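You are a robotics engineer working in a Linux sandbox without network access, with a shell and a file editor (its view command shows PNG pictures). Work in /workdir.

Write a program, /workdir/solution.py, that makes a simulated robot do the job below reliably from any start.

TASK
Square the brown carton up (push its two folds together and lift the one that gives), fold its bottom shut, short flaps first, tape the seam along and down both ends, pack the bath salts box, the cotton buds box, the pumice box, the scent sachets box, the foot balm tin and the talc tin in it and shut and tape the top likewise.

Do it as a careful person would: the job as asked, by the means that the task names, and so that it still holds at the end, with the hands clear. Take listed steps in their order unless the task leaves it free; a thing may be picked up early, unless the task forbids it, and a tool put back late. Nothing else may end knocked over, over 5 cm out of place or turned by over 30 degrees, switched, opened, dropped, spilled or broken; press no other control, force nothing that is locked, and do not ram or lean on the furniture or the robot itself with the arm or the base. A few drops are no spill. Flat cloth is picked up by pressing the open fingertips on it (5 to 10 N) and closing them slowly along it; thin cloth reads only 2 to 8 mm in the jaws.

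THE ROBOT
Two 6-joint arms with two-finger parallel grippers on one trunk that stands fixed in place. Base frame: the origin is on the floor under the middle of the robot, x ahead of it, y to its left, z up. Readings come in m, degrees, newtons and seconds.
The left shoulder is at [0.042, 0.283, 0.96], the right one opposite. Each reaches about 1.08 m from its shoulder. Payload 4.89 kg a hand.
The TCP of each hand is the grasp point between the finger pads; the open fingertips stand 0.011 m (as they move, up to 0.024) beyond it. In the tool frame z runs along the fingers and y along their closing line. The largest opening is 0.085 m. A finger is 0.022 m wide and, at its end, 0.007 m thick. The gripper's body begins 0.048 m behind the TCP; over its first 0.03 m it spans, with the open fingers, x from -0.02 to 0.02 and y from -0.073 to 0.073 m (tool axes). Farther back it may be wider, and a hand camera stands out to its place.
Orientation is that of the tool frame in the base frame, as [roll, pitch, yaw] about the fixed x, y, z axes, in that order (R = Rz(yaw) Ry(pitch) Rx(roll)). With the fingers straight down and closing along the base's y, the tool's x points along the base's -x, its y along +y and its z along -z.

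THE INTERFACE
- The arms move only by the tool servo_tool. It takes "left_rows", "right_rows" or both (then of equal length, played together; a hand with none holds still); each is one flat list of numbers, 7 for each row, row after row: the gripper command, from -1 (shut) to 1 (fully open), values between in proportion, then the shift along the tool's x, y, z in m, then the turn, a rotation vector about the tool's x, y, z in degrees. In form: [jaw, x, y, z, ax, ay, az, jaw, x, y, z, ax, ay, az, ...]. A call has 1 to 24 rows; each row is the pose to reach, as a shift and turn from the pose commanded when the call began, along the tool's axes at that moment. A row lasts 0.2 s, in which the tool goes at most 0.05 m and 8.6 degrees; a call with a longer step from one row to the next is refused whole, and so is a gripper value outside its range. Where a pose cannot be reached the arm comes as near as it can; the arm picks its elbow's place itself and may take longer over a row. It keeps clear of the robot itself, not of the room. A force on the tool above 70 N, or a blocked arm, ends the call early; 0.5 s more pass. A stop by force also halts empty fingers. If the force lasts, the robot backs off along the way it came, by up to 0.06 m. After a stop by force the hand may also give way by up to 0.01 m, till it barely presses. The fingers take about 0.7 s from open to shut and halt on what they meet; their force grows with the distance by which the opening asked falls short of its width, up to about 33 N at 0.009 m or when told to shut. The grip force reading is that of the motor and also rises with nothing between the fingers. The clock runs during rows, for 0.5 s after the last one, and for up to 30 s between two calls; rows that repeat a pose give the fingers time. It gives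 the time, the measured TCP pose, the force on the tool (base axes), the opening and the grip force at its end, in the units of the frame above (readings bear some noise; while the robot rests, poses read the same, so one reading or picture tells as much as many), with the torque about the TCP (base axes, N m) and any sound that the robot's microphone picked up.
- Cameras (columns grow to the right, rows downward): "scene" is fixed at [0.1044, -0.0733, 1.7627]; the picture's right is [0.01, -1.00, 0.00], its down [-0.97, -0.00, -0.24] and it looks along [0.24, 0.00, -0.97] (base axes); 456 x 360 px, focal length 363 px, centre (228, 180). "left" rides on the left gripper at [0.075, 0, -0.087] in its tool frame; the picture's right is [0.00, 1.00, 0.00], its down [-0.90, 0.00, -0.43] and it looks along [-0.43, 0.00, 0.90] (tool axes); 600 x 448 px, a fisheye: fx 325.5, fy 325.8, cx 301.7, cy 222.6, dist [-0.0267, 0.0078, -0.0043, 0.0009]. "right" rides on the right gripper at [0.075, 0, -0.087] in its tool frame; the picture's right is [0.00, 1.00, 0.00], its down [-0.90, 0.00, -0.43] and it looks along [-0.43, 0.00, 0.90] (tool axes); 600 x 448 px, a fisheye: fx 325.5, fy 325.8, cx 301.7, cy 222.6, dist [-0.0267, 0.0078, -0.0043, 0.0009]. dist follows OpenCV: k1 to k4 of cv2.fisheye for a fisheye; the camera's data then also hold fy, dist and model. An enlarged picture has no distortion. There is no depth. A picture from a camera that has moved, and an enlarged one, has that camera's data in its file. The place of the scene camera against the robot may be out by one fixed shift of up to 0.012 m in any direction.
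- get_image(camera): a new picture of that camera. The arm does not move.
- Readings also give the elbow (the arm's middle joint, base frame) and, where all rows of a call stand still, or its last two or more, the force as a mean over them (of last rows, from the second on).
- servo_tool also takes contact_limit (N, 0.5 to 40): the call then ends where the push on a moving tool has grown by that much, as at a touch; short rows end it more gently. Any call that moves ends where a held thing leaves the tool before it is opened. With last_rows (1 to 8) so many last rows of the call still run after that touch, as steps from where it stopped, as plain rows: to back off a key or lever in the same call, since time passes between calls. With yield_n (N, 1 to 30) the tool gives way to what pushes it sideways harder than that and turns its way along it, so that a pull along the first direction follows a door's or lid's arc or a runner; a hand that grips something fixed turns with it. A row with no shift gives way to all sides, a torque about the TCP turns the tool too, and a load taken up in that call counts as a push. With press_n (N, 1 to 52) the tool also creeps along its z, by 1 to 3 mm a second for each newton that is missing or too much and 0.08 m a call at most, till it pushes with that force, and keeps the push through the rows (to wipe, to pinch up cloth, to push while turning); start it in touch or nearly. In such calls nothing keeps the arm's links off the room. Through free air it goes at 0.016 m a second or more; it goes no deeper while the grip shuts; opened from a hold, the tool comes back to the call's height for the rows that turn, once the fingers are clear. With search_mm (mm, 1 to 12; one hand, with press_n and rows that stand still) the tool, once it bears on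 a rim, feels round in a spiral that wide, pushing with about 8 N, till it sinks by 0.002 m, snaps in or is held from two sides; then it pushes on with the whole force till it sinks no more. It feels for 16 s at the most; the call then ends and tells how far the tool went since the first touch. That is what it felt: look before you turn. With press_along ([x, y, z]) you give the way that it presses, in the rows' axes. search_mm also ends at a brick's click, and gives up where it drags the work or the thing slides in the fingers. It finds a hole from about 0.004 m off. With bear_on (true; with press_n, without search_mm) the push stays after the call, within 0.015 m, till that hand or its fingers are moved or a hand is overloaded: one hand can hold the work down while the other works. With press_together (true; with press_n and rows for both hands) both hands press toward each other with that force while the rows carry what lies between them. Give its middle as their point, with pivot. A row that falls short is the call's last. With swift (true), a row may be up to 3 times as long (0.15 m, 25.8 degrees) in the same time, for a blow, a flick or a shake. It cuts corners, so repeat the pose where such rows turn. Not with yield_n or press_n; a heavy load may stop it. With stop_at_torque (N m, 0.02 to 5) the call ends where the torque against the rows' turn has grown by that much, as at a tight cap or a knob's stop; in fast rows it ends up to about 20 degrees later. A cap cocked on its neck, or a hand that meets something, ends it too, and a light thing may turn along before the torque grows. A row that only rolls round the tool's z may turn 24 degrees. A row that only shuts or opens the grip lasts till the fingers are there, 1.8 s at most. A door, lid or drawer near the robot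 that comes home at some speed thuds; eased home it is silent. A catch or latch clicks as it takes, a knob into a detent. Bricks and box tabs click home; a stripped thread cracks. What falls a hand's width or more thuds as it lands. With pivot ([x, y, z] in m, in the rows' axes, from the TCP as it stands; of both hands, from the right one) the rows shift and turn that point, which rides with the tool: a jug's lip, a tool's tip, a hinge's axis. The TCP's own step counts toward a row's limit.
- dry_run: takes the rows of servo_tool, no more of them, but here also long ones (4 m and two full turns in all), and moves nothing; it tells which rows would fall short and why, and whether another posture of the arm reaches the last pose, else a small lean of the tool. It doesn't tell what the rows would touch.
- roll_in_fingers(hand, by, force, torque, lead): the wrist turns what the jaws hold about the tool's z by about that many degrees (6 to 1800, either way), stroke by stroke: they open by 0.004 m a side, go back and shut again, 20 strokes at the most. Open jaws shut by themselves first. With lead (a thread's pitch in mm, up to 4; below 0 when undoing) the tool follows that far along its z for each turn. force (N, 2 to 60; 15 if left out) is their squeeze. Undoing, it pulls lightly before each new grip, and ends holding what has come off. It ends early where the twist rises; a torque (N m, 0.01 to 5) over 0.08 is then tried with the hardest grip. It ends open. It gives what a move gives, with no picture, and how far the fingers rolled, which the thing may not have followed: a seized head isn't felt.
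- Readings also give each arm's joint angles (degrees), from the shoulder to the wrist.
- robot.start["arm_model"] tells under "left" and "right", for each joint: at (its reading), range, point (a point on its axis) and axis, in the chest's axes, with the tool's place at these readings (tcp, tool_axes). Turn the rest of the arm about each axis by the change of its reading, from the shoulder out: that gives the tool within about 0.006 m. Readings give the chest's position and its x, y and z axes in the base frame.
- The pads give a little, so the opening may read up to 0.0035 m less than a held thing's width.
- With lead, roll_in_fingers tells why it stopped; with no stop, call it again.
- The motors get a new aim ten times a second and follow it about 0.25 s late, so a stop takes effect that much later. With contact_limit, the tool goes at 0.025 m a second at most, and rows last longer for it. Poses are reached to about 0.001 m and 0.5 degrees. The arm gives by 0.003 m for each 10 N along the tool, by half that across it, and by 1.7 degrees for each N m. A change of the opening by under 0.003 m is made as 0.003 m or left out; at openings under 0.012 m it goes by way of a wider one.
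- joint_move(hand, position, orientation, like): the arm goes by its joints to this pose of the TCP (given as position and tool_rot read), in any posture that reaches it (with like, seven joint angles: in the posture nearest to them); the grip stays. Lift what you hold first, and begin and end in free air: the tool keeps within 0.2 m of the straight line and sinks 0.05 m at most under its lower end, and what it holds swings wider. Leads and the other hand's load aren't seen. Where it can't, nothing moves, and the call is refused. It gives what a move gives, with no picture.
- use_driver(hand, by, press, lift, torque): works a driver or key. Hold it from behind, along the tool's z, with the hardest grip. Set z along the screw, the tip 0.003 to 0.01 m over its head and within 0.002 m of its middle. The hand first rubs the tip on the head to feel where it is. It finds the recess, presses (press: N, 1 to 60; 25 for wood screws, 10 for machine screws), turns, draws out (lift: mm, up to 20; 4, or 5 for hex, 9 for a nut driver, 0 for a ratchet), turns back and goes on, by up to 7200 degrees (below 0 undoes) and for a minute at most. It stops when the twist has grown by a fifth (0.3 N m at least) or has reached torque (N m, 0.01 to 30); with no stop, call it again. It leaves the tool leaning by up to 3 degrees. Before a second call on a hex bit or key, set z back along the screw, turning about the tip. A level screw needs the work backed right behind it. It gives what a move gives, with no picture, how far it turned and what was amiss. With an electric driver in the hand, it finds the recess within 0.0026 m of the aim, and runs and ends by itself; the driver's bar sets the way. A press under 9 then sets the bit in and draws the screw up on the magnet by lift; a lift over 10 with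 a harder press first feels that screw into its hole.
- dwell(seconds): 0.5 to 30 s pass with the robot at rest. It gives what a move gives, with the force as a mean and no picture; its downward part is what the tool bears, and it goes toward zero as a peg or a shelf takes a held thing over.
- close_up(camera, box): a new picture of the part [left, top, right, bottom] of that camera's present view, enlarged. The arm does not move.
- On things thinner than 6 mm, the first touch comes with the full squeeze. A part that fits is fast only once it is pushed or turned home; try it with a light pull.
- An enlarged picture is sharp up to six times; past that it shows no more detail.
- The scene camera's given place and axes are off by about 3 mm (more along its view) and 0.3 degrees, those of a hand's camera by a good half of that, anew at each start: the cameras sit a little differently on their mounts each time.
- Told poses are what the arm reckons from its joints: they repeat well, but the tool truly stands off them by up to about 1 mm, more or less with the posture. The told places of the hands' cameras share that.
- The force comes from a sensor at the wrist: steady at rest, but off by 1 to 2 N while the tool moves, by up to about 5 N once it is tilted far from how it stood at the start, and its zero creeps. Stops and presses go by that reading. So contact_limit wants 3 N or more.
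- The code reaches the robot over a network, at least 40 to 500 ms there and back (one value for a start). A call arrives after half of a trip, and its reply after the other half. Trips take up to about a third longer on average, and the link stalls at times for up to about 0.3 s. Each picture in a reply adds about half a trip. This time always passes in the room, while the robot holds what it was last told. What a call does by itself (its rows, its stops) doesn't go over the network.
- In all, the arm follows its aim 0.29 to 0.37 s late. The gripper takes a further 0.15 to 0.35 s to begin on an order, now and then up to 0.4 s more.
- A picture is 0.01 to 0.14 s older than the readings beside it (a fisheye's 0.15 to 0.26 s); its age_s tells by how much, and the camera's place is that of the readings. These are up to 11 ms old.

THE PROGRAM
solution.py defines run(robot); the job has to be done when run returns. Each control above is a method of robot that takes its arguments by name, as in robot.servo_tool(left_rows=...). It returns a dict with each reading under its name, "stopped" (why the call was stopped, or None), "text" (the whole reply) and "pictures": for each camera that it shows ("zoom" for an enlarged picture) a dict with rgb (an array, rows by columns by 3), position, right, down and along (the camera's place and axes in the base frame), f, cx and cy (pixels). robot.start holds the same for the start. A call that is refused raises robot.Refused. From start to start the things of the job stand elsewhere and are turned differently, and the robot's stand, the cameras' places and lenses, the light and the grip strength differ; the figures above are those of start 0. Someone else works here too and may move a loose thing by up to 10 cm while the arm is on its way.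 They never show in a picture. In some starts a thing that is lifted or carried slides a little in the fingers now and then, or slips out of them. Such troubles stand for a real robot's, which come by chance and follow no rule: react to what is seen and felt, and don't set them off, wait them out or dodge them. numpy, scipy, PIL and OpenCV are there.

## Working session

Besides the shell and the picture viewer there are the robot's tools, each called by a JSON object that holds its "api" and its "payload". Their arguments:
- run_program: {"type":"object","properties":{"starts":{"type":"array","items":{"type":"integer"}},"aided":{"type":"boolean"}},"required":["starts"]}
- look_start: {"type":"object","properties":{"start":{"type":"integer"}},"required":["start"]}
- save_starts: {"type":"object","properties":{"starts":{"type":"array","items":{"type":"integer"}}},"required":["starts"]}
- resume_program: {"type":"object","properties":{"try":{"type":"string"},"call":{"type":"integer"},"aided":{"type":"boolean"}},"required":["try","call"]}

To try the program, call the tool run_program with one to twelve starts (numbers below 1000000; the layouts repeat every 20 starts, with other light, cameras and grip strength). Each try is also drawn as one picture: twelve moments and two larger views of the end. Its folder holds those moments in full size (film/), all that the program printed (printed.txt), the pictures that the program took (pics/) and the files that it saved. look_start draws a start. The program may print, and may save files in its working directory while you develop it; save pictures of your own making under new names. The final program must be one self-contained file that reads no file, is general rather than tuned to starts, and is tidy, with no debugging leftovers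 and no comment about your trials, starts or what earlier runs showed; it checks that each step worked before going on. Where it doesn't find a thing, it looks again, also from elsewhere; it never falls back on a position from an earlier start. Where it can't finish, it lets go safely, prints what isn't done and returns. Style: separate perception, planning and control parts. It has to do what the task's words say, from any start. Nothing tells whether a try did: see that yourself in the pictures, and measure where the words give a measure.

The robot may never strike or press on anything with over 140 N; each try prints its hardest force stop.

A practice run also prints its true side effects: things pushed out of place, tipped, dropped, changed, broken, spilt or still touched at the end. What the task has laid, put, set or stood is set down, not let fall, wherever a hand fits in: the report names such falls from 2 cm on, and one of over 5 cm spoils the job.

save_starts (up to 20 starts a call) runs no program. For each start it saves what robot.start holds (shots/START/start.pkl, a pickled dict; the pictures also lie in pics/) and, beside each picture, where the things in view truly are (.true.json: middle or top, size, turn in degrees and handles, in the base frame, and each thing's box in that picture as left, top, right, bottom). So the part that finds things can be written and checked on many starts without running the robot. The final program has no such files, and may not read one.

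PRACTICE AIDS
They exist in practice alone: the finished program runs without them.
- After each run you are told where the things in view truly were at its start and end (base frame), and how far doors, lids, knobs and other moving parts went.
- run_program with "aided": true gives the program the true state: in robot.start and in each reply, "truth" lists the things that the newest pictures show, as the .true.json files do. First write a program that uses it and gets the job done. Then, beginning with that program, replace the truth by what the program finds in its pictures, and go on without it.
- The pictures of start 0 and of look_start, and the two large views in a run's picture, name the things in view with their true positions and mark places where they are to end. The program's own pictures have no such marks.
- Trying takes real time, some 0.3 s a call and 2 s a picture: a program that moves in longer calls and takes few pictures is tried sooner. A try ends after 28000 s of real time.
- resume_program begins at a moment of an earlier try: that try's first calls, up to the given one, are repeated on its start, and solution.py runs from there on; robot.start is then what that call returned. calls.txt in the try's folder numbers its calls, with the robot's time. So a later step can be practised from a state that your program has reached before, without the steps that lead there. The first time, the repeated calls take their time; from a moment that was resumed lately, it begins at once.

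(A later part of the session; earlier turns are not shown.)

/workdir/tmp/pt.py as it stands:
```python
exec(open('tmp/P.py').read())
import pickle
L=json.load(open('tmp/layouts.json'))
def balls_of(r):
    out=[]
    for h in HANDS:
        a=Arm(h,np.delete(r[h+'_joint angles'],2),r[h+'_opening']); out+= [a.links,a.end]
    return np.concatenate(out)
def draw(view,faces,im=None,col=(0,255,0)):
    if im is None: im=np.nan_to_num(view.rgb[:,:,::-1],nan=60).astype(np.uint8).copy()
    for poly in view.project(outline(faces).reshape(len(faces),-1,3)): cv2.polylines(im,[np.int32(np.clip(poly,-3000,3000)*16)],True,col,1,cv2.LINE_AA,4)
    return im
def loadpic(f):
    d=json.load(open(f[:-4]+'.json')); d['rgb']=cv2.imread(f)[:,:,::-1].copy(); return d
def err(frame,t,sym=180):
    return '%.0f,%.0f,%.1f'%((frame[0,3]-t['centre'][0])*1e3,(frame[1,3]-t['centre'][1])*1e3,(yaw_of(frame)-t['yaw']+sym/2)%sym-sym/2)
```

{"api": "run_program", "payload": {"starts": [95,96,97,98,99,100,101,102,103,104,105,106]}}

```text
start 95: the program ran to its end; ended at 1024 s after 418 calls; force stops 0; side effects: none; picture: runs/061_start95/film.png
truly, at the start (base frame, m): bath salts box middle [0.316, -0.203, 0.766], turned 95.0 degrees; brown carton inside top [0.4, 0.11, 0.826], turned -90.0 degrees; cotton buds box middle [0.594, -0.311, 0.764], turned 116.0 degrees; pumice box middle [0.434, -0.359, 0.762], turned -158.0 degrees; scent sachets box middle [0.46, -0.217, 0.763], turned -90.0 degrees; foot balm tin middle [0.3, -0.351, 0.763], turned 150.0 degrees; talc tin middle [0.393, -0.258, 0.767], turned 65.0 degrees; brown carton left top flap middle [0.53, 0.145, 0.756], turned to 0.0 degrees (shut 90.0, open 0.0); brown carton front top flap middle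 [0.534, 0.11, 0.75], turned to 0.0 degrees (shut 90.0, open 0.0); brown carton back top flap middle [0.534, -0.04, 0.759], turned to 0.0 degrees (shut 90.0, open 0.0); brown carton left wall middle [0.445, 0.145, 0.756], turned to 2.0 degrees (shut 90.0, open 0.0); packing board middle [0.455, 0.045, 0.744], turned -90.0 degrees; carton leaflet middle [0.76, -0.065, 0.873], turned -94.0 degrees; brown carton back wall middle [0.445, -0.04, 0.759], turned to 178.0 degrees (shut 90.0, open 0.0); brown carton right top flap middle [0.53, -0.075, 0.752], turned to -0.0 degrees (shut 90.0, open 0.0); brown carton right wall middle [0.445, -0.075, 0.752], turned to 2.0 degrees (shut 90.0, open 0.0)
truly, at the end (base frame, m): brown carton middle [0.524, 0.077, 0.8], turned -112.0 degrees
truly, parts that move: brown carton left top flap turns from 90 (shut) to 0 (open) degrees: 0 at the start, 0 to 108.6 on the way, 90 at the end; brown carton front top flap turns from 90 (shut) to 0 (open) degrees: 0 at the start, 0 to 90.3 on the way, 90.3 at the end; brown carton back top flap turns from 90 (shut) to 0 (open) degrees: 0 at the start, -1.9 to 90.3 on the way, 90.2 at the end; brown carton left wall turns from 90 (shut) to 0 (open) degrees: 2 at the start, 2 to 127.3 on the way, 89.4 at the end; brown carton back wall turns from 90 (shut) to 0 (open) degrees: 178 at the start, 52.7 to 178 on the way, 90.6 at the end; brown carton right top flap turns from 90 (shut) to 0 (open) degrees: -0 at the start, -0 to 108.1 on the way, 90 at the end; brown carton right wall turns from 90 (shut) to 0 (open) degrees: 2 at the start, 2 to 127.3 on the way, 89.4 at the end; brown carton left bottom flap turns from 90 (shut) to 0 (open) degrees: 0 at the start, 0 to 138.6 on the way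, 89.7 at the end

start 96: the program ran to its end; ended at 642 s after 241 calls; force stops 0; side effects: none; picture: runs/061_start96/film.png
truly, at the start (base frame, m): brown carton middle [0.545, 0.26, 0.75], turned -90.0 degrees; bath salts box middle [0.66, -0.175, 0.766], turned -90.0 degrees; brown carton inside top [0.5, 0.26, 0.826], turned -90.0 degrees; cotton buds box middle [0.685, -0.077, 0.764], turned -73.0 degrees; pumice box middle [0.56, -0.175, 0.762], turned -90.0 degrees; scent sachets box middle [0.588, -0.065, 0.763], turned -7.0 degrees; foot balm tin middle [0.459, -0.216, 0.763], turned -90.0 degrees; talc tin middle [0.506, -0.083, 0.767], turned -66.0 degrees; brown carton right wall middle [0.545, 0.075, 0.752], turned to 2.0 degrees (shut 90.0, open 0.0); red tape gun middle [0.557, 0.522, 0.777], turned -2.0 degrees; brown carton right top flap middle [0.63, 0.075, 0.752], turned to -0.0 degrees (shut 90.0, open 0.0); brown carton right bottom flap middle [0.46, 0.075, 0.752], turned to -0.0 degrees (shut 90.0, open 0.0); brown carton back wall middle [0.545, 0.11, 0.759], turned to 178.0 degrees (shut 90.0, open 0.0); brown carton back top flap middle [0.634, 0.11, 0.759], turned to 0.0 degrees (shut 90.0, open 0.0); brown carton back bottom flap middle [0.456, 0.11, 0.759], turned to 0.0 degrees (shut 90.0, open 0.0); brown carton left top flap middle [0.63, 0.295, 0.756], turned to 0.0 degrees (shut 90.0, open 0.0)
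truly, at the end (base frame, m): brown carton middle [0.422, 0.142, 0.874], turned -126.0 degrees; bath salts box middle [0.66, -0.175, 0.766], turned -90.0 degrees; brown carton inside top [0.484, 0.098, 0.919], turned -126.0 degrees; cotton buds box middle [0.685, -0.077, 0.764], turned -73.0 degrees; pumice box middle [0.56, -0.175, 0.762], turned -90.0 degrees; scent sachets box middle [0.588, -0.065, 0.763], turned -7.0 degrees; foot balm tin middle [0.459, -0.216, 0.763], turned -90.0 degrees; talc tin middle [0.506, -0.083, 0.767], turned -66.0 degrees
truly, parts that move: brown carton right wall turns from 90 (shut) to 0 (open) degrees: 2 at the start, 2 to 127.2 on the way, 88.4 at the end; brown carton right top flap turns from 90 (shut) to 0 (open) degrees: -0 at the start, -0 to -0 on the way, 0 at the end; brown carton right bottom flap turns from 90 (shut) to 0 (open) degrees: -0 at the start, -0 to 139.1 on the way, 90 at the end; brown carton back wall turns from 90 (shut) to 0 (open) degrees: 178 at the start, 52.8 to 178 on the way, 91.6 at the end; brown carton back top flap turns from 90 (shut) to 0 (open) degrees: 0 at the start, 0 to 1.5 on the way, 0.9 at the end; brown carton back bottom flap turns from 90 (shut) to 0 (open) degrees: 0 at the start, 0 to 90.3 on the way, 90.3 at the end; brown carton left top flap turns from 90 (shut) to 0 (open) degrees: 0 at the start, 0 to 0 on the way, -0 at the end; brown carton left wall turns from 90 (shut) to 0 (open) degrees: 2 at the start, 2 to 127.2 on the way, 88.4 at the end
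Stopped: the gun has moved. Not done: tape the bottom; put the tape gun back; turn the carton upright; pack the goods; fold the top's short flaps; fold the top's long flaps; tape the top.
Not packed: bath salts box, cotton buds box, pumice box, scent sachets box, foot balm tin, talc tin.

start 97: the program ran to its end; ended at 1054 s after 442 calls; force stops 0; side effects: none; picture: runs/061_start97/film.png
truly, at the start (base frame, m): brown carton middle [0.432, 0.152, 0.75], turned -90.0 degrees; bath salts box middle [0.566, -0.266, 0.766], turned 124.0 degrees; brown carton inside top [0.387, 0.152, 0.826], turned -90.0 degrees; cotton buds box middle [0.546, -0.171, 0.764], turned -90.0 degrees; pumice box middle [0.385, -0.298, 0.762], turned -94.0 degrees; scent sachets box middle [0.442, -0.152, 0.763], turned -113.0 degrees; foot balm tin middle [0.369, -0.16, 0.763], turned 90.0 degrees; talc tin middle [0.292, -0.188, 0.767], turned 49.0 degrees; brown carton left top flap middle [0.517, 0.187, 0.756], turned to 0.0 degrees (shut 90.0, open 0.0); red tape gun middle [0.444, 0.414, 0.777], turned -2.0 degrees; brown carton front top flap middle [0.521, 0.152, 0.75], turned to 0.0 degrees (shut 90.0, open 0.0); brown carton left wall middle [0.432, 0.187, 0.756], turned to 2.0 degrees (shut 90.0, open 0.0); brown carton left bottom flap middle [0.347, 0.188, 0.756], turned to 0.0 degrees (shut 90.0, open 0.0); packing board middle [0.442, 0.087, 0.744], turned -90.0 degrees; brown carton front bottom flap middle [0.343, 0.152, 0.75], turned to 0.0 degrees (shut 90.0, open 0.0); brown carton back top flap middle [0.52, 0.002, 0.759], turned to 0.0 degrees (shut 90.0, open 0.0)
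truly, at the end (base frame, m): brown carton middle [0.508, 0.106, 0.8], turned -113.0 degrees
truly, parts that move: brown carton left top flap turns from 90 (shut) to 0 (open) degrees: 0 at the start, 0 to 108 on the way, 89.9 at the end; brown carton front top flap turns from 90 (shut) to 0 (open) degrees: 0 at the start, -0.4 to 90.3 on the way, 90.2 at the end; brown carton left wall turns from 90 (shut) to 0 (open) degrees: 2 at the start, 2 to 126.9 on the way, 88.4 at the end; brown carton left bottom flap turns from 90 (shut) to 0 (open) degrees: 0 at the start, 0 to 137.9 on the way, 89.7 at the end; brown carton front bottom flap turns from 90 (shut) to 0 (open) degrees: 0 at the start, 0 to 90.3 on the way, 90 at the end; brown carton back top flap turns from 90 (shut) to 0 (open) degrees: 0 at the start, -1.9 to 90.3 on the way, 90.2 at the end; brown carton right top flap turns from 90 (shut) to 0 (open) degrees: -0 at the start, -0 to 107.6 on the way, 89.9 at the end; brown carton right wall turns from 90 (shut) to 0 (open) degrees: 2 at the start, 2 to 126.9 on the way, 88.4 at the end

start 98: the program ran to its end; ended at 1423 s after 566 calls; force stops 0; side effects: none; picture: runs/061_start98/film.png
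truly, at the start (base frame, m): bath salts box middle [0.568, -0.317, 0.766], turned 114.0 degrees; brown carton inside top [0.39, 0.106, 0.826], turned -90.0 degrees; cotton buds box middle [0.571, -0.223, 0.764], turned 168.0 degrees; pumice box middle [0.418, -0.344, 0.762], turned 86.0 degrees; scent sachets box middle [0.447, -0.221, 0.763], turned -90.0 degrees; foot balm tin middle [0.378, -0.263, 0.763], turned -21.0 degrees; talc tin middle [0.284, -0.227, 0.767], turned 139.0 degrees; brown carton left top flap middle [0.519, 0.14, 0.756], turned to 0.0 degrees (shut 90.0, open 0.0); brown carton front top flap middle [0.523, 0.105, 0.75], turned to 0.0 degrees (shut 90.0, open 0.0); brown carton left wall middle [0.434, 0.141, 0.756], turned to 2.0 degrees (shut 90.0, open 0.0); brown carton back top flap middle [0.522, -0.045, 0.759], turned to 0.0 degrees (shut 90.0, open 0.0); packing board middle [0.444, 0.041, 0.744], turned -90.0 degrees; brown carton back wall middle [0.433, -0.044, 0.759], turned to 178.0 degrees (shut 90.0, open 0.0); brown carton right top flap middle [0.518, -0.08, 0.752], turned to -0.0 degrees (shut 90.0, open 0.0); brown carton left bottom flap middle [0.349, 0.141, 0.756], turned to 0.0 degrees (shut 90.0, open 0.0); brown carton front bottom flap middle [0.345, 0.106, 0.75], turned to 0.0 degrees (shut 90.0, open 0.0)
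truly, at the end (base frame, m): brown carton middle [0.457, 0.056, 0.8], turned -111.0 degrees; bath salts box middle [0.408, 0.143, 0.773], turned 75.0 degrees; pumice box middle [0.411, 0.145, 0.805], turned -107.0 degrees; talc tin middle [0.385, 0.075, 0.801], turned 129.0 degrees
truly, parts that move: brown carton left top flap turns from 90 (shut) to 0 (open) degrees: 0 at the start, 0 to 107.8 on the way, 88.6 at the end; brown carton front top flap turns from 90 (shut) to 0 (open) degrees: 0 at the start, -0.3 to 90.3 on the way, 49.7 at the end; brown carton left wall turns from 90 (shut) to 0 (open) degrees: 2 at the start, 2 to 127 on the way, 87.8 at the end; brown carton back top flap turns from 90 (shut) to 0 (open) degrees: 0 at the start, -0.8 to 90.3 on the way, 50.2 at the end; brown carton back wall turns from 90 (shut) to 0 (open) degrees: 178 at the start, 53 to 178 on the way, 92.2 at the end; brown carton right top flap turns from 90 (shut) to 0 (open) degrees: -0 at the start, -0 to 109.2 on the way, 88.6 at the end; brown carton left bottom flap turns from 90 (shut) to 0 (open) degrees: 0 at the start, 0 to 136.3 on the way, 89.7 at the end; brown carton front bottom flap turns from 90 (shut) to 0 (open) degrees: 0 at the start, 0 to 90.3 on the way, 90 at the end
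Stopped: the arms have no room. Not done: tape the top; put the tape gun back.
Not packed: nothing.

start 99: the program ran to its end; ended at 1079 s after 443 calls; force stops 0; side effects: none; picture: runs/061_start99/film.png
truly, at the start (base frame, m): bath salts box middle [0.51, -0.275, 0.766], turned -90.0 degrees; brown carton inside top [0.35, 0.16, 0.826], turned -90.0 degrees; cotton buds box middle [0.51, -0.163, 0.764], turned -90.0 degrees; pumice box middle [0.41, -0.275, 0.762], turned -90.0 degrees; scent sachets box middle [0.41, -0.167, 0.763], turned -90.0 degrees; foot balm tin middle [0.248, -0.246, 0.763], turned -33.0 degrees; talc tin middle [0.316, -0.146, 0.767], turned 169.0 degrees; carton leaflet middle [0.708, -0.06, 0.873], turned -87.0 degrees; brown carton left top flap middle [0.48, 0.195, 0.756], turned to 0.0 degrees (shut 90.0, open 0.0); brown carton front top flap middle [0.484, 0.16, 0.75], turned to 0.0 degrees (shut 90.0, open 0.0); brown carton right top flap middle [0.48, -0.025, 0.752], turned to -0.0 degrees (shut 90.0, open 0.0); brown carton left wall middle [0.395, 0.195, 0.756], turned to 2.0 degrees (shut 90.0, open 0.0); brown carton back top flap middle [0.484, 0.01, 0.759], turned to 0.0 degrees (shut 90.0, open 0.0); packing board middle [0.405, 0.095, 0.744], turned -90.0 degrees; brown carton right wall middle [0.395, -0.025, 0.752], turned to 2.0 degrees (shut 90.0, open 0.0); brown carton left bottom flap middle [0.31, 0.195, 0.756], turned to 0.0 degrees (shut 90.0, open 0.0)
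truly, at the end (base frame, m): brown carton middle [0.502, 0.111, 0.8], turned -110.0 degrees
truly, parts that move: brown carton left top flap turns from 90 (shut) to 0 (open) degrees: 0 at the start, 0 to 108.8 on the way, 89.9 at the end; brown carton front top flap turns from 90 (shut) to 0 (open) degrees: 0 at the start, 0 to 90.3 on the way, 90.3 at the end; brown carton right top flap turns from 90 (shut) to 0 (open) degrees: -0 at the start, -0 to 108.6 on the way, 89.9 at the end; brown carton left wall turns from 90 (shut) to 0 (open) degrees: 2 at the start, 2 to 127 on the way, 90.2 at the end; brown carton back top flap turns from 90 (shut) to 0 (open) degrees: 0 at the start, -0.8 to 90.3 on the way, 90.2 at the end; brown carton right wall turns from 90 (shut) to 0 (open) degrees: 2 at the start, 2 to 127 on the way, 90.2 at the end; brown carton left bottom flap turns from 90 (shut) to 0 (open) degrees: 0 at the start, 0 to 138.8 on the way, 89.7 at the end; brown carton back wall turns from 90 (shut) to 0 (open) degrees: 178 at the start, 53 to 178 on the way, 89.8 at the end

start 100: the program ran to its end; ended at 996 s after 419 calls; force stops 0; side effects: none; picture: runs/061_start100/film.png
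truly, at the start (base frame, m): bath salts box middle [0.402, -0.156, 0.766], turned 8.0 degrees; brown carton inside top [0.35, 0.16, 0.826], turned -90.0 degrees; cotton buds box middle [0.517, -0.175, 0.764], turned -55.0 degrees; pumice box middle [0.257, -0.283, 0.762], turned -91.0 degrees; scent sachets box middle [0.416, -0.312, 0.763], turned -7.0 degrees; foot balm tin middle [0.334, -0.293, 0.763], turned -70.0 degrees; talc tin middle [0.291, -0.203, 0.767], turned 19.0 degrees; brown carton left top flap middle [0.48, 0.195, 0.756], turned to 0.0 degrees (shut 90.0, open 0.0); brown carton front top flap middle [0.484, 0.16, 0.75], turned to 0.0 degrees (shut 90.0, open 0.0); carton leaflet middle [0.724, -0.064, 0.873], turned -88.0 degrees; brown carton left wall middle [0.395, 0.195, 0.756], turned to 2.0 degrees (shut 90.0, open 0.0); brown carton back top flap middle [0.484, 0.01, 0.759], turned to 0.0 degrees (shut 90.0, open 0.0); packing board middle [0.405, 0.095, 0.744], turned -90.0 degrees; red tape gun middle [0.406, 0.422, 0.777], turned -2.0 degrees; brown carton right top flap middle [0.48, -0.025, 0.752], turned to -0.0 degrees (shut 90.0, open 0.0); brown carton back wall middle [0.395, 0.01, 0.759], turned to 178.0 degrees (shut 90.0, open 0.0)
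truly, at the end (base frame, m): brown carton middle [0.505, 0.111, 0.8], turned -113.0 degrees
truly, parts that move: brown carton left top flap turns from 90 (shut) to 0 (open) degrees: 0 at the start, 0 to 107.9 on the way, 89.9 at the end; brown carton front top flap turns from 90 (shut) to 0 (open) degrees: 0 at the start, -0.4 to 90.3 on the way, 90.2 at the end; brown carton left wall turns from 90 (shut) to 0 (open) degrees: 2 at the start, 2 to 127 on the way, 88 at the end; brown carton back top flap turns from 90 (shut) to 0 (open) degrees: 0 at the start, -1 to 90.3 on the way, 90.2 at the end; brown carton right top flap turns from 90 (shut) to 0 (open) degrees: -0 at the start, -0 to 108.3 on the way, 89.9 at the end; brown carton back wall turns from 90 (shut) to 0 (open) degrees: 178 at the start, 53 to 178 on the way, 92 at the end; brown carton left bottom flap turns from 90 (shut) to 0 (open) degrees: 0 at the start, 0 to 138.1 on the way, 89.7 at the end; brown carton right wall turns from 90 (shut) to 0 (open) degrees: 2 at the start, 2 to 127 on the way, 88 at the end

start 101: the program ran to its end; ended at 1116 s after 429 calls; force stops 0; side effects: none; picture: runs/061_start101/film.png
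truly, at the start (base frame, m): brown carton middle [0.446, 0.26, 0.75], turned -102.0 degrees; bath salts box middle [0.575, -0.178, 0.766], turned 7.0 degrees; brown carton inside top [0.402, 0.269, 0.826], turned -102.0 degrees; cotton buds box middle [0.588, -0.09, 0.764], turned -13.0 degrees; pumice box middle [0.469, -0.166, 0.762], turned -143.0 degrees; scent sachets box middle [0.416, -0.062, 0.763], turned -156.0 degrees; foot balm tin middle [0.3, -0.179, 0.763], turned -42.0 degrees; talc tin middle [0.314, -0.077, 0.767], turned -19.0 degrees; brown carton right top flap middle [0.492, 0.062, 0.752], turned to -0.0 degrees (shut 90.0, open 0.0); brown carton back top flap middle [0.503, 0.095, 0.759], turned to 0.0 degrees (shut 90.0, open 0.0); red tape gun middle [0.457, 0.522, 0.777], turned -2.0 degrees; carton leaflet middle [0.768, 0.107, 0.873], turned -87.0 degrees; brown carton right wall middle [0.409, 0.079, 0.752], turned to 2.0 degrees (shut 90.0, open 0.0); brown carton back wall middle [0.416, 0.113, 0.759], turned to 178.0 degrees (shut 90.0, open 0.0); brown carton left top flap middle [0.536, 0.278, 0.756], turned to 0.0 degrees (shut 90.0, open 0.0); brown carton left wall middle [0.453, 0.295, 0.756], turned to 2.0 degrees (shut 90.0, open 0.0)
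truly, at the end (base frame, m): brown carton middle [0.556, 0.212, 0.8], turned -109.0 degrees
truly, parts that move: brown carton right top flap turns from 90 (shut) to 0 (open) degrees: -0 at the start, -0 to 106.5 on the way, 89.9 at the end; brown carton back top flap turns from 90 (shut) to 0 (open) degrees: 0 at the start, -1.3 to 90.3 on the way, 90.2 at the end; brown carton right wall turns from 90 (shut) to 0 (open) degrees: 2 at the start, 2 to 127 on the way, 90.9 at the end; brown carton back wall turns from 90 (shut) to 0 (open) degrees: 178 at the start, 53 to 178 on the way, 89.1 at the end; brown carton left top flap turns from 90 (shut) to 0 (open) degrees: 0 at the start, 0 to 109.1 on the way, 89.9 at the end; brown carton left wall turns from 90 (shut) to 0 (open) degrees: 2 at the start, 2 to 127 on the way, 90.9 at the end; brown carton front top flap turns from 90 (shut) to 0 (open) degrees: 0 at the start, 0 to 90.3 on the way, 90.3 at the end; brown carton left bottom flap turns from 90 (shut) to 0 (open) degrees: 0 at the start, 0 to 141 on the way, 89.7 at the end

start 102: the program ran to its end; ended at 817 s after 323 calls; force stops 0; side effects: none; picture: runs/061_start102/film.png
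truly, at the start (base frame, m): bath salts box middle [0.484, -0.267, 0.766], turned -39.0 degrees; brown carton inside top [0.679, 0.183, 0.826], turned -135.0 degrees; cotton buds box middle [0.564, -0.158, 0.764], turned -135.0 degrees; pumice box middle [0.414, -0.166, 0.762], turned -135.0 degrees; scent sachets box middle [0.49, -0.09, 0.763], turned -135.0 degrees; foot balm tin middle [0.328, -0.047, 0.763], turned 80.0 degrees; talc tin middle [0.381, 0.025, 0.767], turned 13.0 degrees; carton leaflet middle [0.769, -0.246, 0.873], turned -142.0 degrees; brown carton right top flap middle [0.64, -0.039, 0.752], turned to -0.0 degrees (shut 90.0, open 0.0); brown carton left bottom flap middle [0.675, 0.237, 0.756], turned to 0.0 degrees (shut 90.0, open 0.0); brown carton back top flap middle [0.667, -0.017, 0.759], turned to 0.0 degrees (shut 90.0, open 0.0); brown carton front bottom flap middle [0.648, 0.215, 0.75], turned to 0.0 degrees (shut 90.0, open 0.0); brown carton right wall middle [0.58, 0.021, 0.752], turned to 2.0 degrees (shut 90.0, open 0.0); brown carton back wall middle [0.605, 0.046, 0.759], turned to 178.0 degrees (shut 90.0, open 0.0); brown carton left wall middle [0.736, 0.177, 0.756], turned to 2.0 degrees (shut 90.0, open 0.0); brown carton back bottom flap middle [0.542, 0.109, 0.759], turned to 0.0 degrees (shut 90.0, open 0.0)
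truly, at the end (base frame, m): brown carton middle [0.553, 0.142, 0.874], turned -122.0 degrees; bath salts box middle [0.484, -0.267, 0.766], turned -39.0 degrees; brown carton inside top [0.617, 0.101, 0.919], turned -122.0 degrees; cotton buds box middle [0.564, -0.158, 0.764], turned -135.0 degrees; pumice box middle [0.414, -0.166, 0.762], turned -135.0 degrees; scent sachets box middle [0.49, -0.09, 0.763], turned -135.0 degrees; foot balm tin middle [0.328, -0.047, 0.763], turned 80.0 degrees; talc tin middle [0.381, 0.025, 0.767], turned 13.0 degrees
truly, parts that move: brown carton right top flap turns from 90 (shut) to 0 (open) degrees: -0 at the start, -0 to -0 on the way, -0 at the end; brown carton left bottom flap turns from 90 (shut) to 0 (open) degrees: 0 at the start, 0 to 138.9 on the way, 90 at the end; brown carton back top flap turns from 90 (shut) to 0 (open) degrees: 0 at the start, 0 to 2.6 on the way, 1.4 at the end; brown carton front bottom flap turns from 90 (shut) to 0 (open) degrees: 0 at the start, 0 to 90.3 on the way, 90.3 at the end; brown carton right wall turns from 90 (shut) to 0 (open) degrees: 2 at the start, 2 to 89.1 on the way, 87.4 at the end; brown carton back wall turns from 90 (shut) to 0 (open) degrees: 178 at the start, 52.1 to 178 on the way, 92.6 at the end; brown carton left wall turns from 90 (shut) to 0 (open) degrees: 2 at the start, 2 to 127.9 on the way, 87.4 at the end; brown carton back bottom flap turns from 90 (shut) to 0 (open) degrees: 0 at the start, 0 to 90.3 on the way, 90.3 at the end
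Stopped: the roller catches. Not done: tape the bottom; put the tape gun back; turn the carton upright; pack the goods; fold the top's short flaps; fold the top's long flaps; tape the top.
Not packed: bath salts box, cotton buds box, pumice box, scent sachets box, foot balm tin, talc tin.

start 103: the program ran to its end; ended at 1067 s after 447 calls; force stops 0; side effects: none; picture: runs/061_start103/film.png
truly, at the start (base frame, m): brown carton middle [0.434, 0.177, 0.75], turned 78.0 degrees; bath salts box middle [0.449, -0.197, 0.766], turned 78.0 degrees; brown carton inside top [0.478, 0.168, 0.826], turned 78.0 degrees; cotton buds box middle [0.56, -0.063, 0.764], turned -90.0 degrees; pumice box middle [0.364, -0.115, 0.762], turned 131.0 degrees; scent sachets box middle [0.447, -0.004, 0.763], turned 41.0 degrees; foot balm tin middle [0.356, -0.213, 0.763], turned 165.0 degrees; talc tin middle [0.34, -0.031, 0.767], turned -25.0 degrees; brown carton back bottom flap middle [0.552, 0.305, 0.759], turned to 0.0 degrees (shut 90.0, open 0.0); brown carton back wall middle [0.465, 0.324, 0.759], turned to 178.0 degrees (shut 90.0, open 0.0); brown carton front bottom flap middle [0.521, 0.158, 0.75], turned to 0.0 degrees (shut 90.0, open 0.0); red tape gun middle [0.457, 0.522, 0.777], turned -2.0 degrees; brown carton left bottom flap middle [0.51, 0.125, 0.756], turned to 0.0 degrees (shut 90.0, open 0.0); packing board middle [0.455, 0.195, 0.744], turned -90.0 degrees; brown carton back top flap middle [0.379, 0.342, 0.759], turned to 0.0 degrees (shut 90.0, open 0.0); carton leaflet middle [0.751, -0.001, 0.873], turned -88.0 degrees
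truly, at the end (base frame, m): brown carton middle [0.418, 0.19, 0.8], turned 59.0 degrees
truly, parts that move: brown carton back bottom flap turns from 90 (shut) to 0 (open) degrees: 0 at the start, 0 to 90.3 on the way, 90 at the end; brown carton back wall turns from 90 (shut) to 0 (open) degrees: 178 at the start, 52.5 to 178 on the way, 92.2 at the end; brown carton front bottom flap turns from 90 (shut) to 0 (open) degrees: 0 at the start, 0 to 90.3 on the way, 90 at the end; brown carton left bottom flap turns from 90 (shut) to 0 (open) degrees: 0 at the start, 0 to 141.5 on the way, 89.7 at the end; brown carton back top flap turns from 90 (shut) to 0 (open) degrees: 0 at the start, -0.8 to 90.3 on the way, 90.2 at the end; brown carton right wall turns from 90 (shut) to 0 (open) degrees: 2 at the start, 2 to 89.7 on the way, 87.8 at the end; brown carton right top flap turns from 90 (shut) to 0 (open) degrees: -0 at the start, -0 to 108.8 on the way, 89.9 at the end; brown carton left top flap turns from 90 (shut) to 0 (open) degrees: 0 at the start, 0 to 107.8 on the way, 89.9 at the end

start 104: the program ran to its end; ended at 1025 s after 420 calls; force stops 0; side effects: none; picture: runs/061_start104/film.png
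truly, at the start (base frame, m): bath salts box middle [0.421, -0.182, 0.766], turned -122.0 degrees; brown carton inside top [0.5, 0.26, 0.826], turned -90.0 degrees; cotton buds box middle [0.66, -0.063, 0.764], turned -90.0 degrees; pumice box middle [0.752, -0.21, 0.759], turned 4.0 degrees; scent sachets box middle [0.575, -0.073, 0.763], turned -54.0 degrees; foot balm tin middle [0.536, -0.159, 0.763], turned 0.0 degrees; talc tin middle [0.421, -0.085, 0.767], turned -34.0 degrees; brown carton left top flap middle [0.63, 0.295, 0.756], turned to 0.0 degrees (shut 90.0, open 0.0); brown carton right wall middle [0.545, 0.075, 0.752], turned to 2.0 degrees (shut 90.0, open 0.0); brown carton front top flap middle [0.634, 0.26, 0.75], turned to 0.0 degrees (shut 90.0, open 0.0); brown carton left wall middle [0.545, 0.295, 0.756], turned to 2.0 degrees (shut 90.0, open 0.0); brown carton right top flap middle [0.63, 0.075, 0.752], turned to -0.0 degrees (shut 90.0, open 0.0); brown carton right bottom flap middle [0.46, 0.075, 0.752], turned to -0.0 degrees (shut 90.0, open 0.0); brown carton back wall middle [0.545, 0.11, 0.759], turned to 178.0 degrees (shut 90.0, open 0.0); red tape gun middle [0.557, 0.522, 0.777], turned -2.0 degrees; brown carton back top flap middle [0.634, 0.11, 0.759], turned to 0.0 degrees (shut 90.0, open 0.0)
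truly, at the end (base frame, m): brown carton middle [0.563, 0.165, 0.8], turned -113.0 degrees
truly, parts that move: brown carton left top flap turns from 90 (shut) to 0 (open) degrees: 0 at the start, 0 to 109.1 on the way, 89.9 at the end; brown carton right wall turns from 90 (shut) to 0 (open) degrees: 2 at the start, 2 to 127.1 on the way, 88 at the end; brown carton front top flap turns from 90 (shut) to 0 (open) degrees: 0 at the start, -3.7 to 90.3 on the way, 90.2 at the end; brown carton left wall turns from 90 (shut) to 0 (open) degrees: 2 at the start, 2 to 127.1 on the way, 88 at the end; brown carton right top flap turns from 90 (shut) to 0 (open) degrees: -0 at the start, -0 to 107.5 on the way, 89.9 at the end; brown carton right bottom flap turns from 90 (shut) to 0 (open) degrees: -0 at the start, -0 to 138.9 on the way, 89.8 at the end; brown carton back wall turns from 90 (shut) to 0 (open) degrees: 178 at the start, 52.9 to 178 on the way, 92 at the end; brown carton back top flap turns from 90 (shut) to 0 (open) degrees: 0 at the start, 0 to 90.3 on the way, 90.2 at the end

start 105: the program ran to its end; ended at 1002 s after 431 calls; force stops 0; side effects: none; picture: runs/061_start105/film.png
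truly, at the start (base frame, m): brown carton middle [0.444, 0.254, 0.75], turned -90.0 degrees; bath salts box middle [0.525, -0.189, 0.766], turned -170.0 degrees; brown carton inside top [0.4, 0.255, 0.826], turned -90.0 degrees; cotton buds box middle [0.557, -0.069, 0.764], turned -90.0 degrees; pumice box middle [0.43, -0.219, 0.762], turned 6.0 degrees; scent sachets box middle [0.437, -0.064, 0.763], turned 82.0 degrees; foot balm tin middle [0.399, -0.153, 0.763], turned 80.0 degrees; talc tin middle [0.367, -0.079, 0.767], turned -113.0 degrees; brown carton right top flap middle [0.528, 0.069, 0.752], turned to -0.0 degrees (shut 90.0, open 0.0); red tape gun middle [0.458, 0.516, 0.777], turned -2.0 degrees; carton leaflet middle [0.771, 0.047, 0.873], turned -97.0 degrees; brown carton back top flap middle [0.532, 0.104, 0.759], turned to 0.0 degrees (shut 90.0, open 0.0); brown carton right wall middle [0.443, 0.069, 0.752], turned to 2.0 degrees (shut 90.0, open 0.0); brown carton left top flap middle [0.53, 0.289, 0.756], turned to 0.0 degrees (shut 90.0, open 0.0); brown carton back wall middle [0.443, 0.105, 0.759], turned to 178.0 degrees (shut 90.0, open 0.0); brown carton front top flap middle [0.533, 0.254, 0.75], turned to 0.0 degrees (shut 90.0, open 0.0)
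truly, at the end (base frame, m): brown carton middle [0.556, 0.213, 0.8], turned -104.0 degrees
truly, parts that move: brown carton right top flap turns from 90 (shut) to 0 (open) degrees: -0 at the start, -0 to 108.6 on the way, 89.9 at the end; brown carton back top flap turns from 90 (shut) to 0 (open) degrees: 0 at the start, -1.9 to 90.3 on the way, 90.2 at the end; brown carton right wall turns from 90 (shut) to 0 (open) degrees: 2 at the start, 2 to 126.9 on the way, 87.9 at the end; brown carton left top flap turns from 90 (shut) to 0 (open) degrees: 0 at the start, 0 to 108.8 on the way, 89.9 at the end; brown carton back wall turns from 90 (shut) to 0 (open) degrees: 178 at the start, 53.1 to 178 on the way, 92.1 at the end; brown carton front top flap turns from 90 (shut) to 0 (open) degrees: 0 at the start, -0.4 to 90.3 on the way, 90.2 at the end; brown carton left wall turns from 90 (shut) to 0 (open) degrees: 2 at the start, 2 to 126.9 on the way, 87.9 at the end; brown carton left bottom flap turns from 90 (shut) to 0 (open) degrees: 0 at the start, 0 to 136.1 on the way, 89.7 at the end

start 106: the program ran to its end; ended at 1136 s after 445 calls; force stops 0; side effects: none; picture: runs/061_start106/film.png
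truly, at the start (base frame, m): brown carton middle [0.703, 0.153, 0.75], turned -136.0 degrees; bath salts box middle [0.469, -0.231, 0.766], turned -136.0 degrees; brown carton inside top [0.672, 0.185, 0.826], turned -136.0 degrees; cotton buds box middle [0.528, -0.156, 0.764], turned 157.0 degrees; pumice box middle [0.409, -0.111, 0.762], turned 133.0 degrees; scent sachets box middle [0.477, -0.084, 0.763], turned -136.0 degrees; foot balm tin middle [0.301, -0.061, 0.763], turned -108.0 degrees; talc tin middle [0.43, 0.003, 0.767], turned 89.0 degrees; brown carton front bottom flap middle [0.641, 0.217, 0.75], turned to 0.0 degrees (shut 90.0, open 0.0); brown carton left bottom flap middle [0.669, 0.239, 0.756], turned to 0.0 degrees (shut 90.0, open 0.0); brown carton back bottom flap middle [0.533, 0.113, 0.759], turned to 0.0 degrees (shut 90.0, open 0.0); brown carton left wall middle [0.728, 0.178, 0.756], turned to 2.0 degrees (shut 90.0, open 0.0); brown carton right bottom flap middle [0.51, 0.086, 0.752], turned to -0.0 degrees (shut 90.0, open 0.0); packing board middle [0.663, 0.101, 0.744], turned -136.0 degrees; brown carton back wall middle [0.595, 0.049, 0.759], turned to 178.0 degrees (shut 90.0, open 0.0); carton leaflet middle [0.776, -0.24, 0.873], turned -136.0 degrees
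truly, at the end (base frame, m): brown carton middle [0.711, -0.002, 0.8], turned -137.0 degrees
truly, parts that move: brown carton front bottom flap turns from 90 (shut) to 0 (open) degrees: 0 at the start, 0 to 90.3 on the way, 90 at the end; brown carton left bottom flap turns from 90 (shut) to 0 (open) degrees: 0 at the start, 0 to 140.1 on the way, 89.7 at the end; brown carton back bottom flap turns from 90 (shut) to 0 (open) degrees: 0 at the start, 0 to 90.3 on the way, 90 at the end; brown carton left wall turns from 90 (shut) to 0 (open) degrees: 2 at the start, 2 to 126.9 on the way, 88 at the end; brown carton right bottom flap turns from 90 (shut) to 0 (open) degrees: -0 at the start, -0 to 137.9 on the way, 89.7 at the end; brown carton back wall turns from 90 (shut) to 0 (open) degrees: 178 at the start, 53.1 to 178 on the way, 92 at the end; brown carton right top flap turns from 90 (shut) to 0 (open) degrees: -0 at the start, -0 to 109.2 on the way, 89.9 at the end; brown carton left top flap turns from 90 (shut) to 0 (open) degrees: 0 at the start, 0 to 107.6 on the way, 89.9 at the end
```

```bash
cd /workdir && cat tmp/ends2.py && python3 tmp/ends2.py 061 2>&1 | tail -40
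```

```text
# unfolded tape views from the pictures of any run (clean builds too)
import sys
exec(open('tmp/pt.py').read())
from multiprocessing import Pool
def one(d):
    fs=sorted(glob.glob(d+'/pics/*.png')); cams=[f.split('_')[-1][:-4] for f in fs]
    def handle(f):
        im=cv2.imread(f)[20:200,285:320].astype(int); return np.mean((im[...,2]>1.6*im[...,1]+5))>0.9
    tiles=[];CS=[]
    for i in range(len(fs)-4):
        if cams[i:i+5]==['left','left','right','left','right'] and handle(fs[i]) and not handle(fs[i+1]):
            vs=[View(loadpic(f)) for f in fs[i+1:i+5]]
            a,b=vs[2].origin,vs[3].origin
            p=np.mean([v.origin+v.axes[:,2]*(0.8-v.origin[2])/v.axes[2,2] for v in vs[:2]],0)
            place,=densest(vs,BROWN,pose((p[0],p[1],0.87)),(0.15,0.15),0.15)
            yaw=np.degrees(np.arctan2(*(b-a)[1::-1]))
            best=best_of(*(find_carton(vs,Carton(place[0],place[1],yaw,0,*st),True) for st in ((0,(90,90),(90,90)),(180,(0,0),(90,90)))))
            CS.append((d,fs[i+1:i+5],tuple(best.thing)))
            c=best.thing; m=c.mouth()
            s,y=np.meshgrid(np.linspace(-.22,.22,440),np.linspace(-.05,.05,100))
            e=HALF_LENGTH+CARD; P=np.stack([np.clip(s,-e,e),y,CARD-np.maximum(np.abs(s)-e,0)],-1); tile=np.zeros((100,440,3),np.uint8)
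            for view in vs[2:]:
                side=np.sign((view.origin-m[:3,3])@m[:3,0]); col=np.nan_to_num(view.colours(apply(m,P))); k=(s*side>=0); tile[k]=np.clip(col[k],0,255)[:,::-1]
            for x in (57,107,333,383): cv2.line(tile,(x,92),(x,100),(255,255,255),1)
            cv2.putText(tile,'%s #%s s%.2f %s'%(d.split('start')[-1],fs[i+1].split('/')[-1][:3],best.support,np.round(tape_seen(vs,c),2)),(3,12),0,0.4,(255,255,255),1); tiles.append(tile)
    pickle.dump(CS,open(d+'/faces.pkl','wb'))
    return tiles
ds=sum([sorted(glob.glob('runs/%s*'%a)) for a in sys.argv[1:]],[])
with Pool(2) as p: T=sum(p.map(one,ds),[])
while len(T)%4: T.append(0*T[0])
cv2.imwrite('tmp/m2.png',np.vstack([np.hstack(T[i:i+4]) for i in range(0,len(T),4)]))
```

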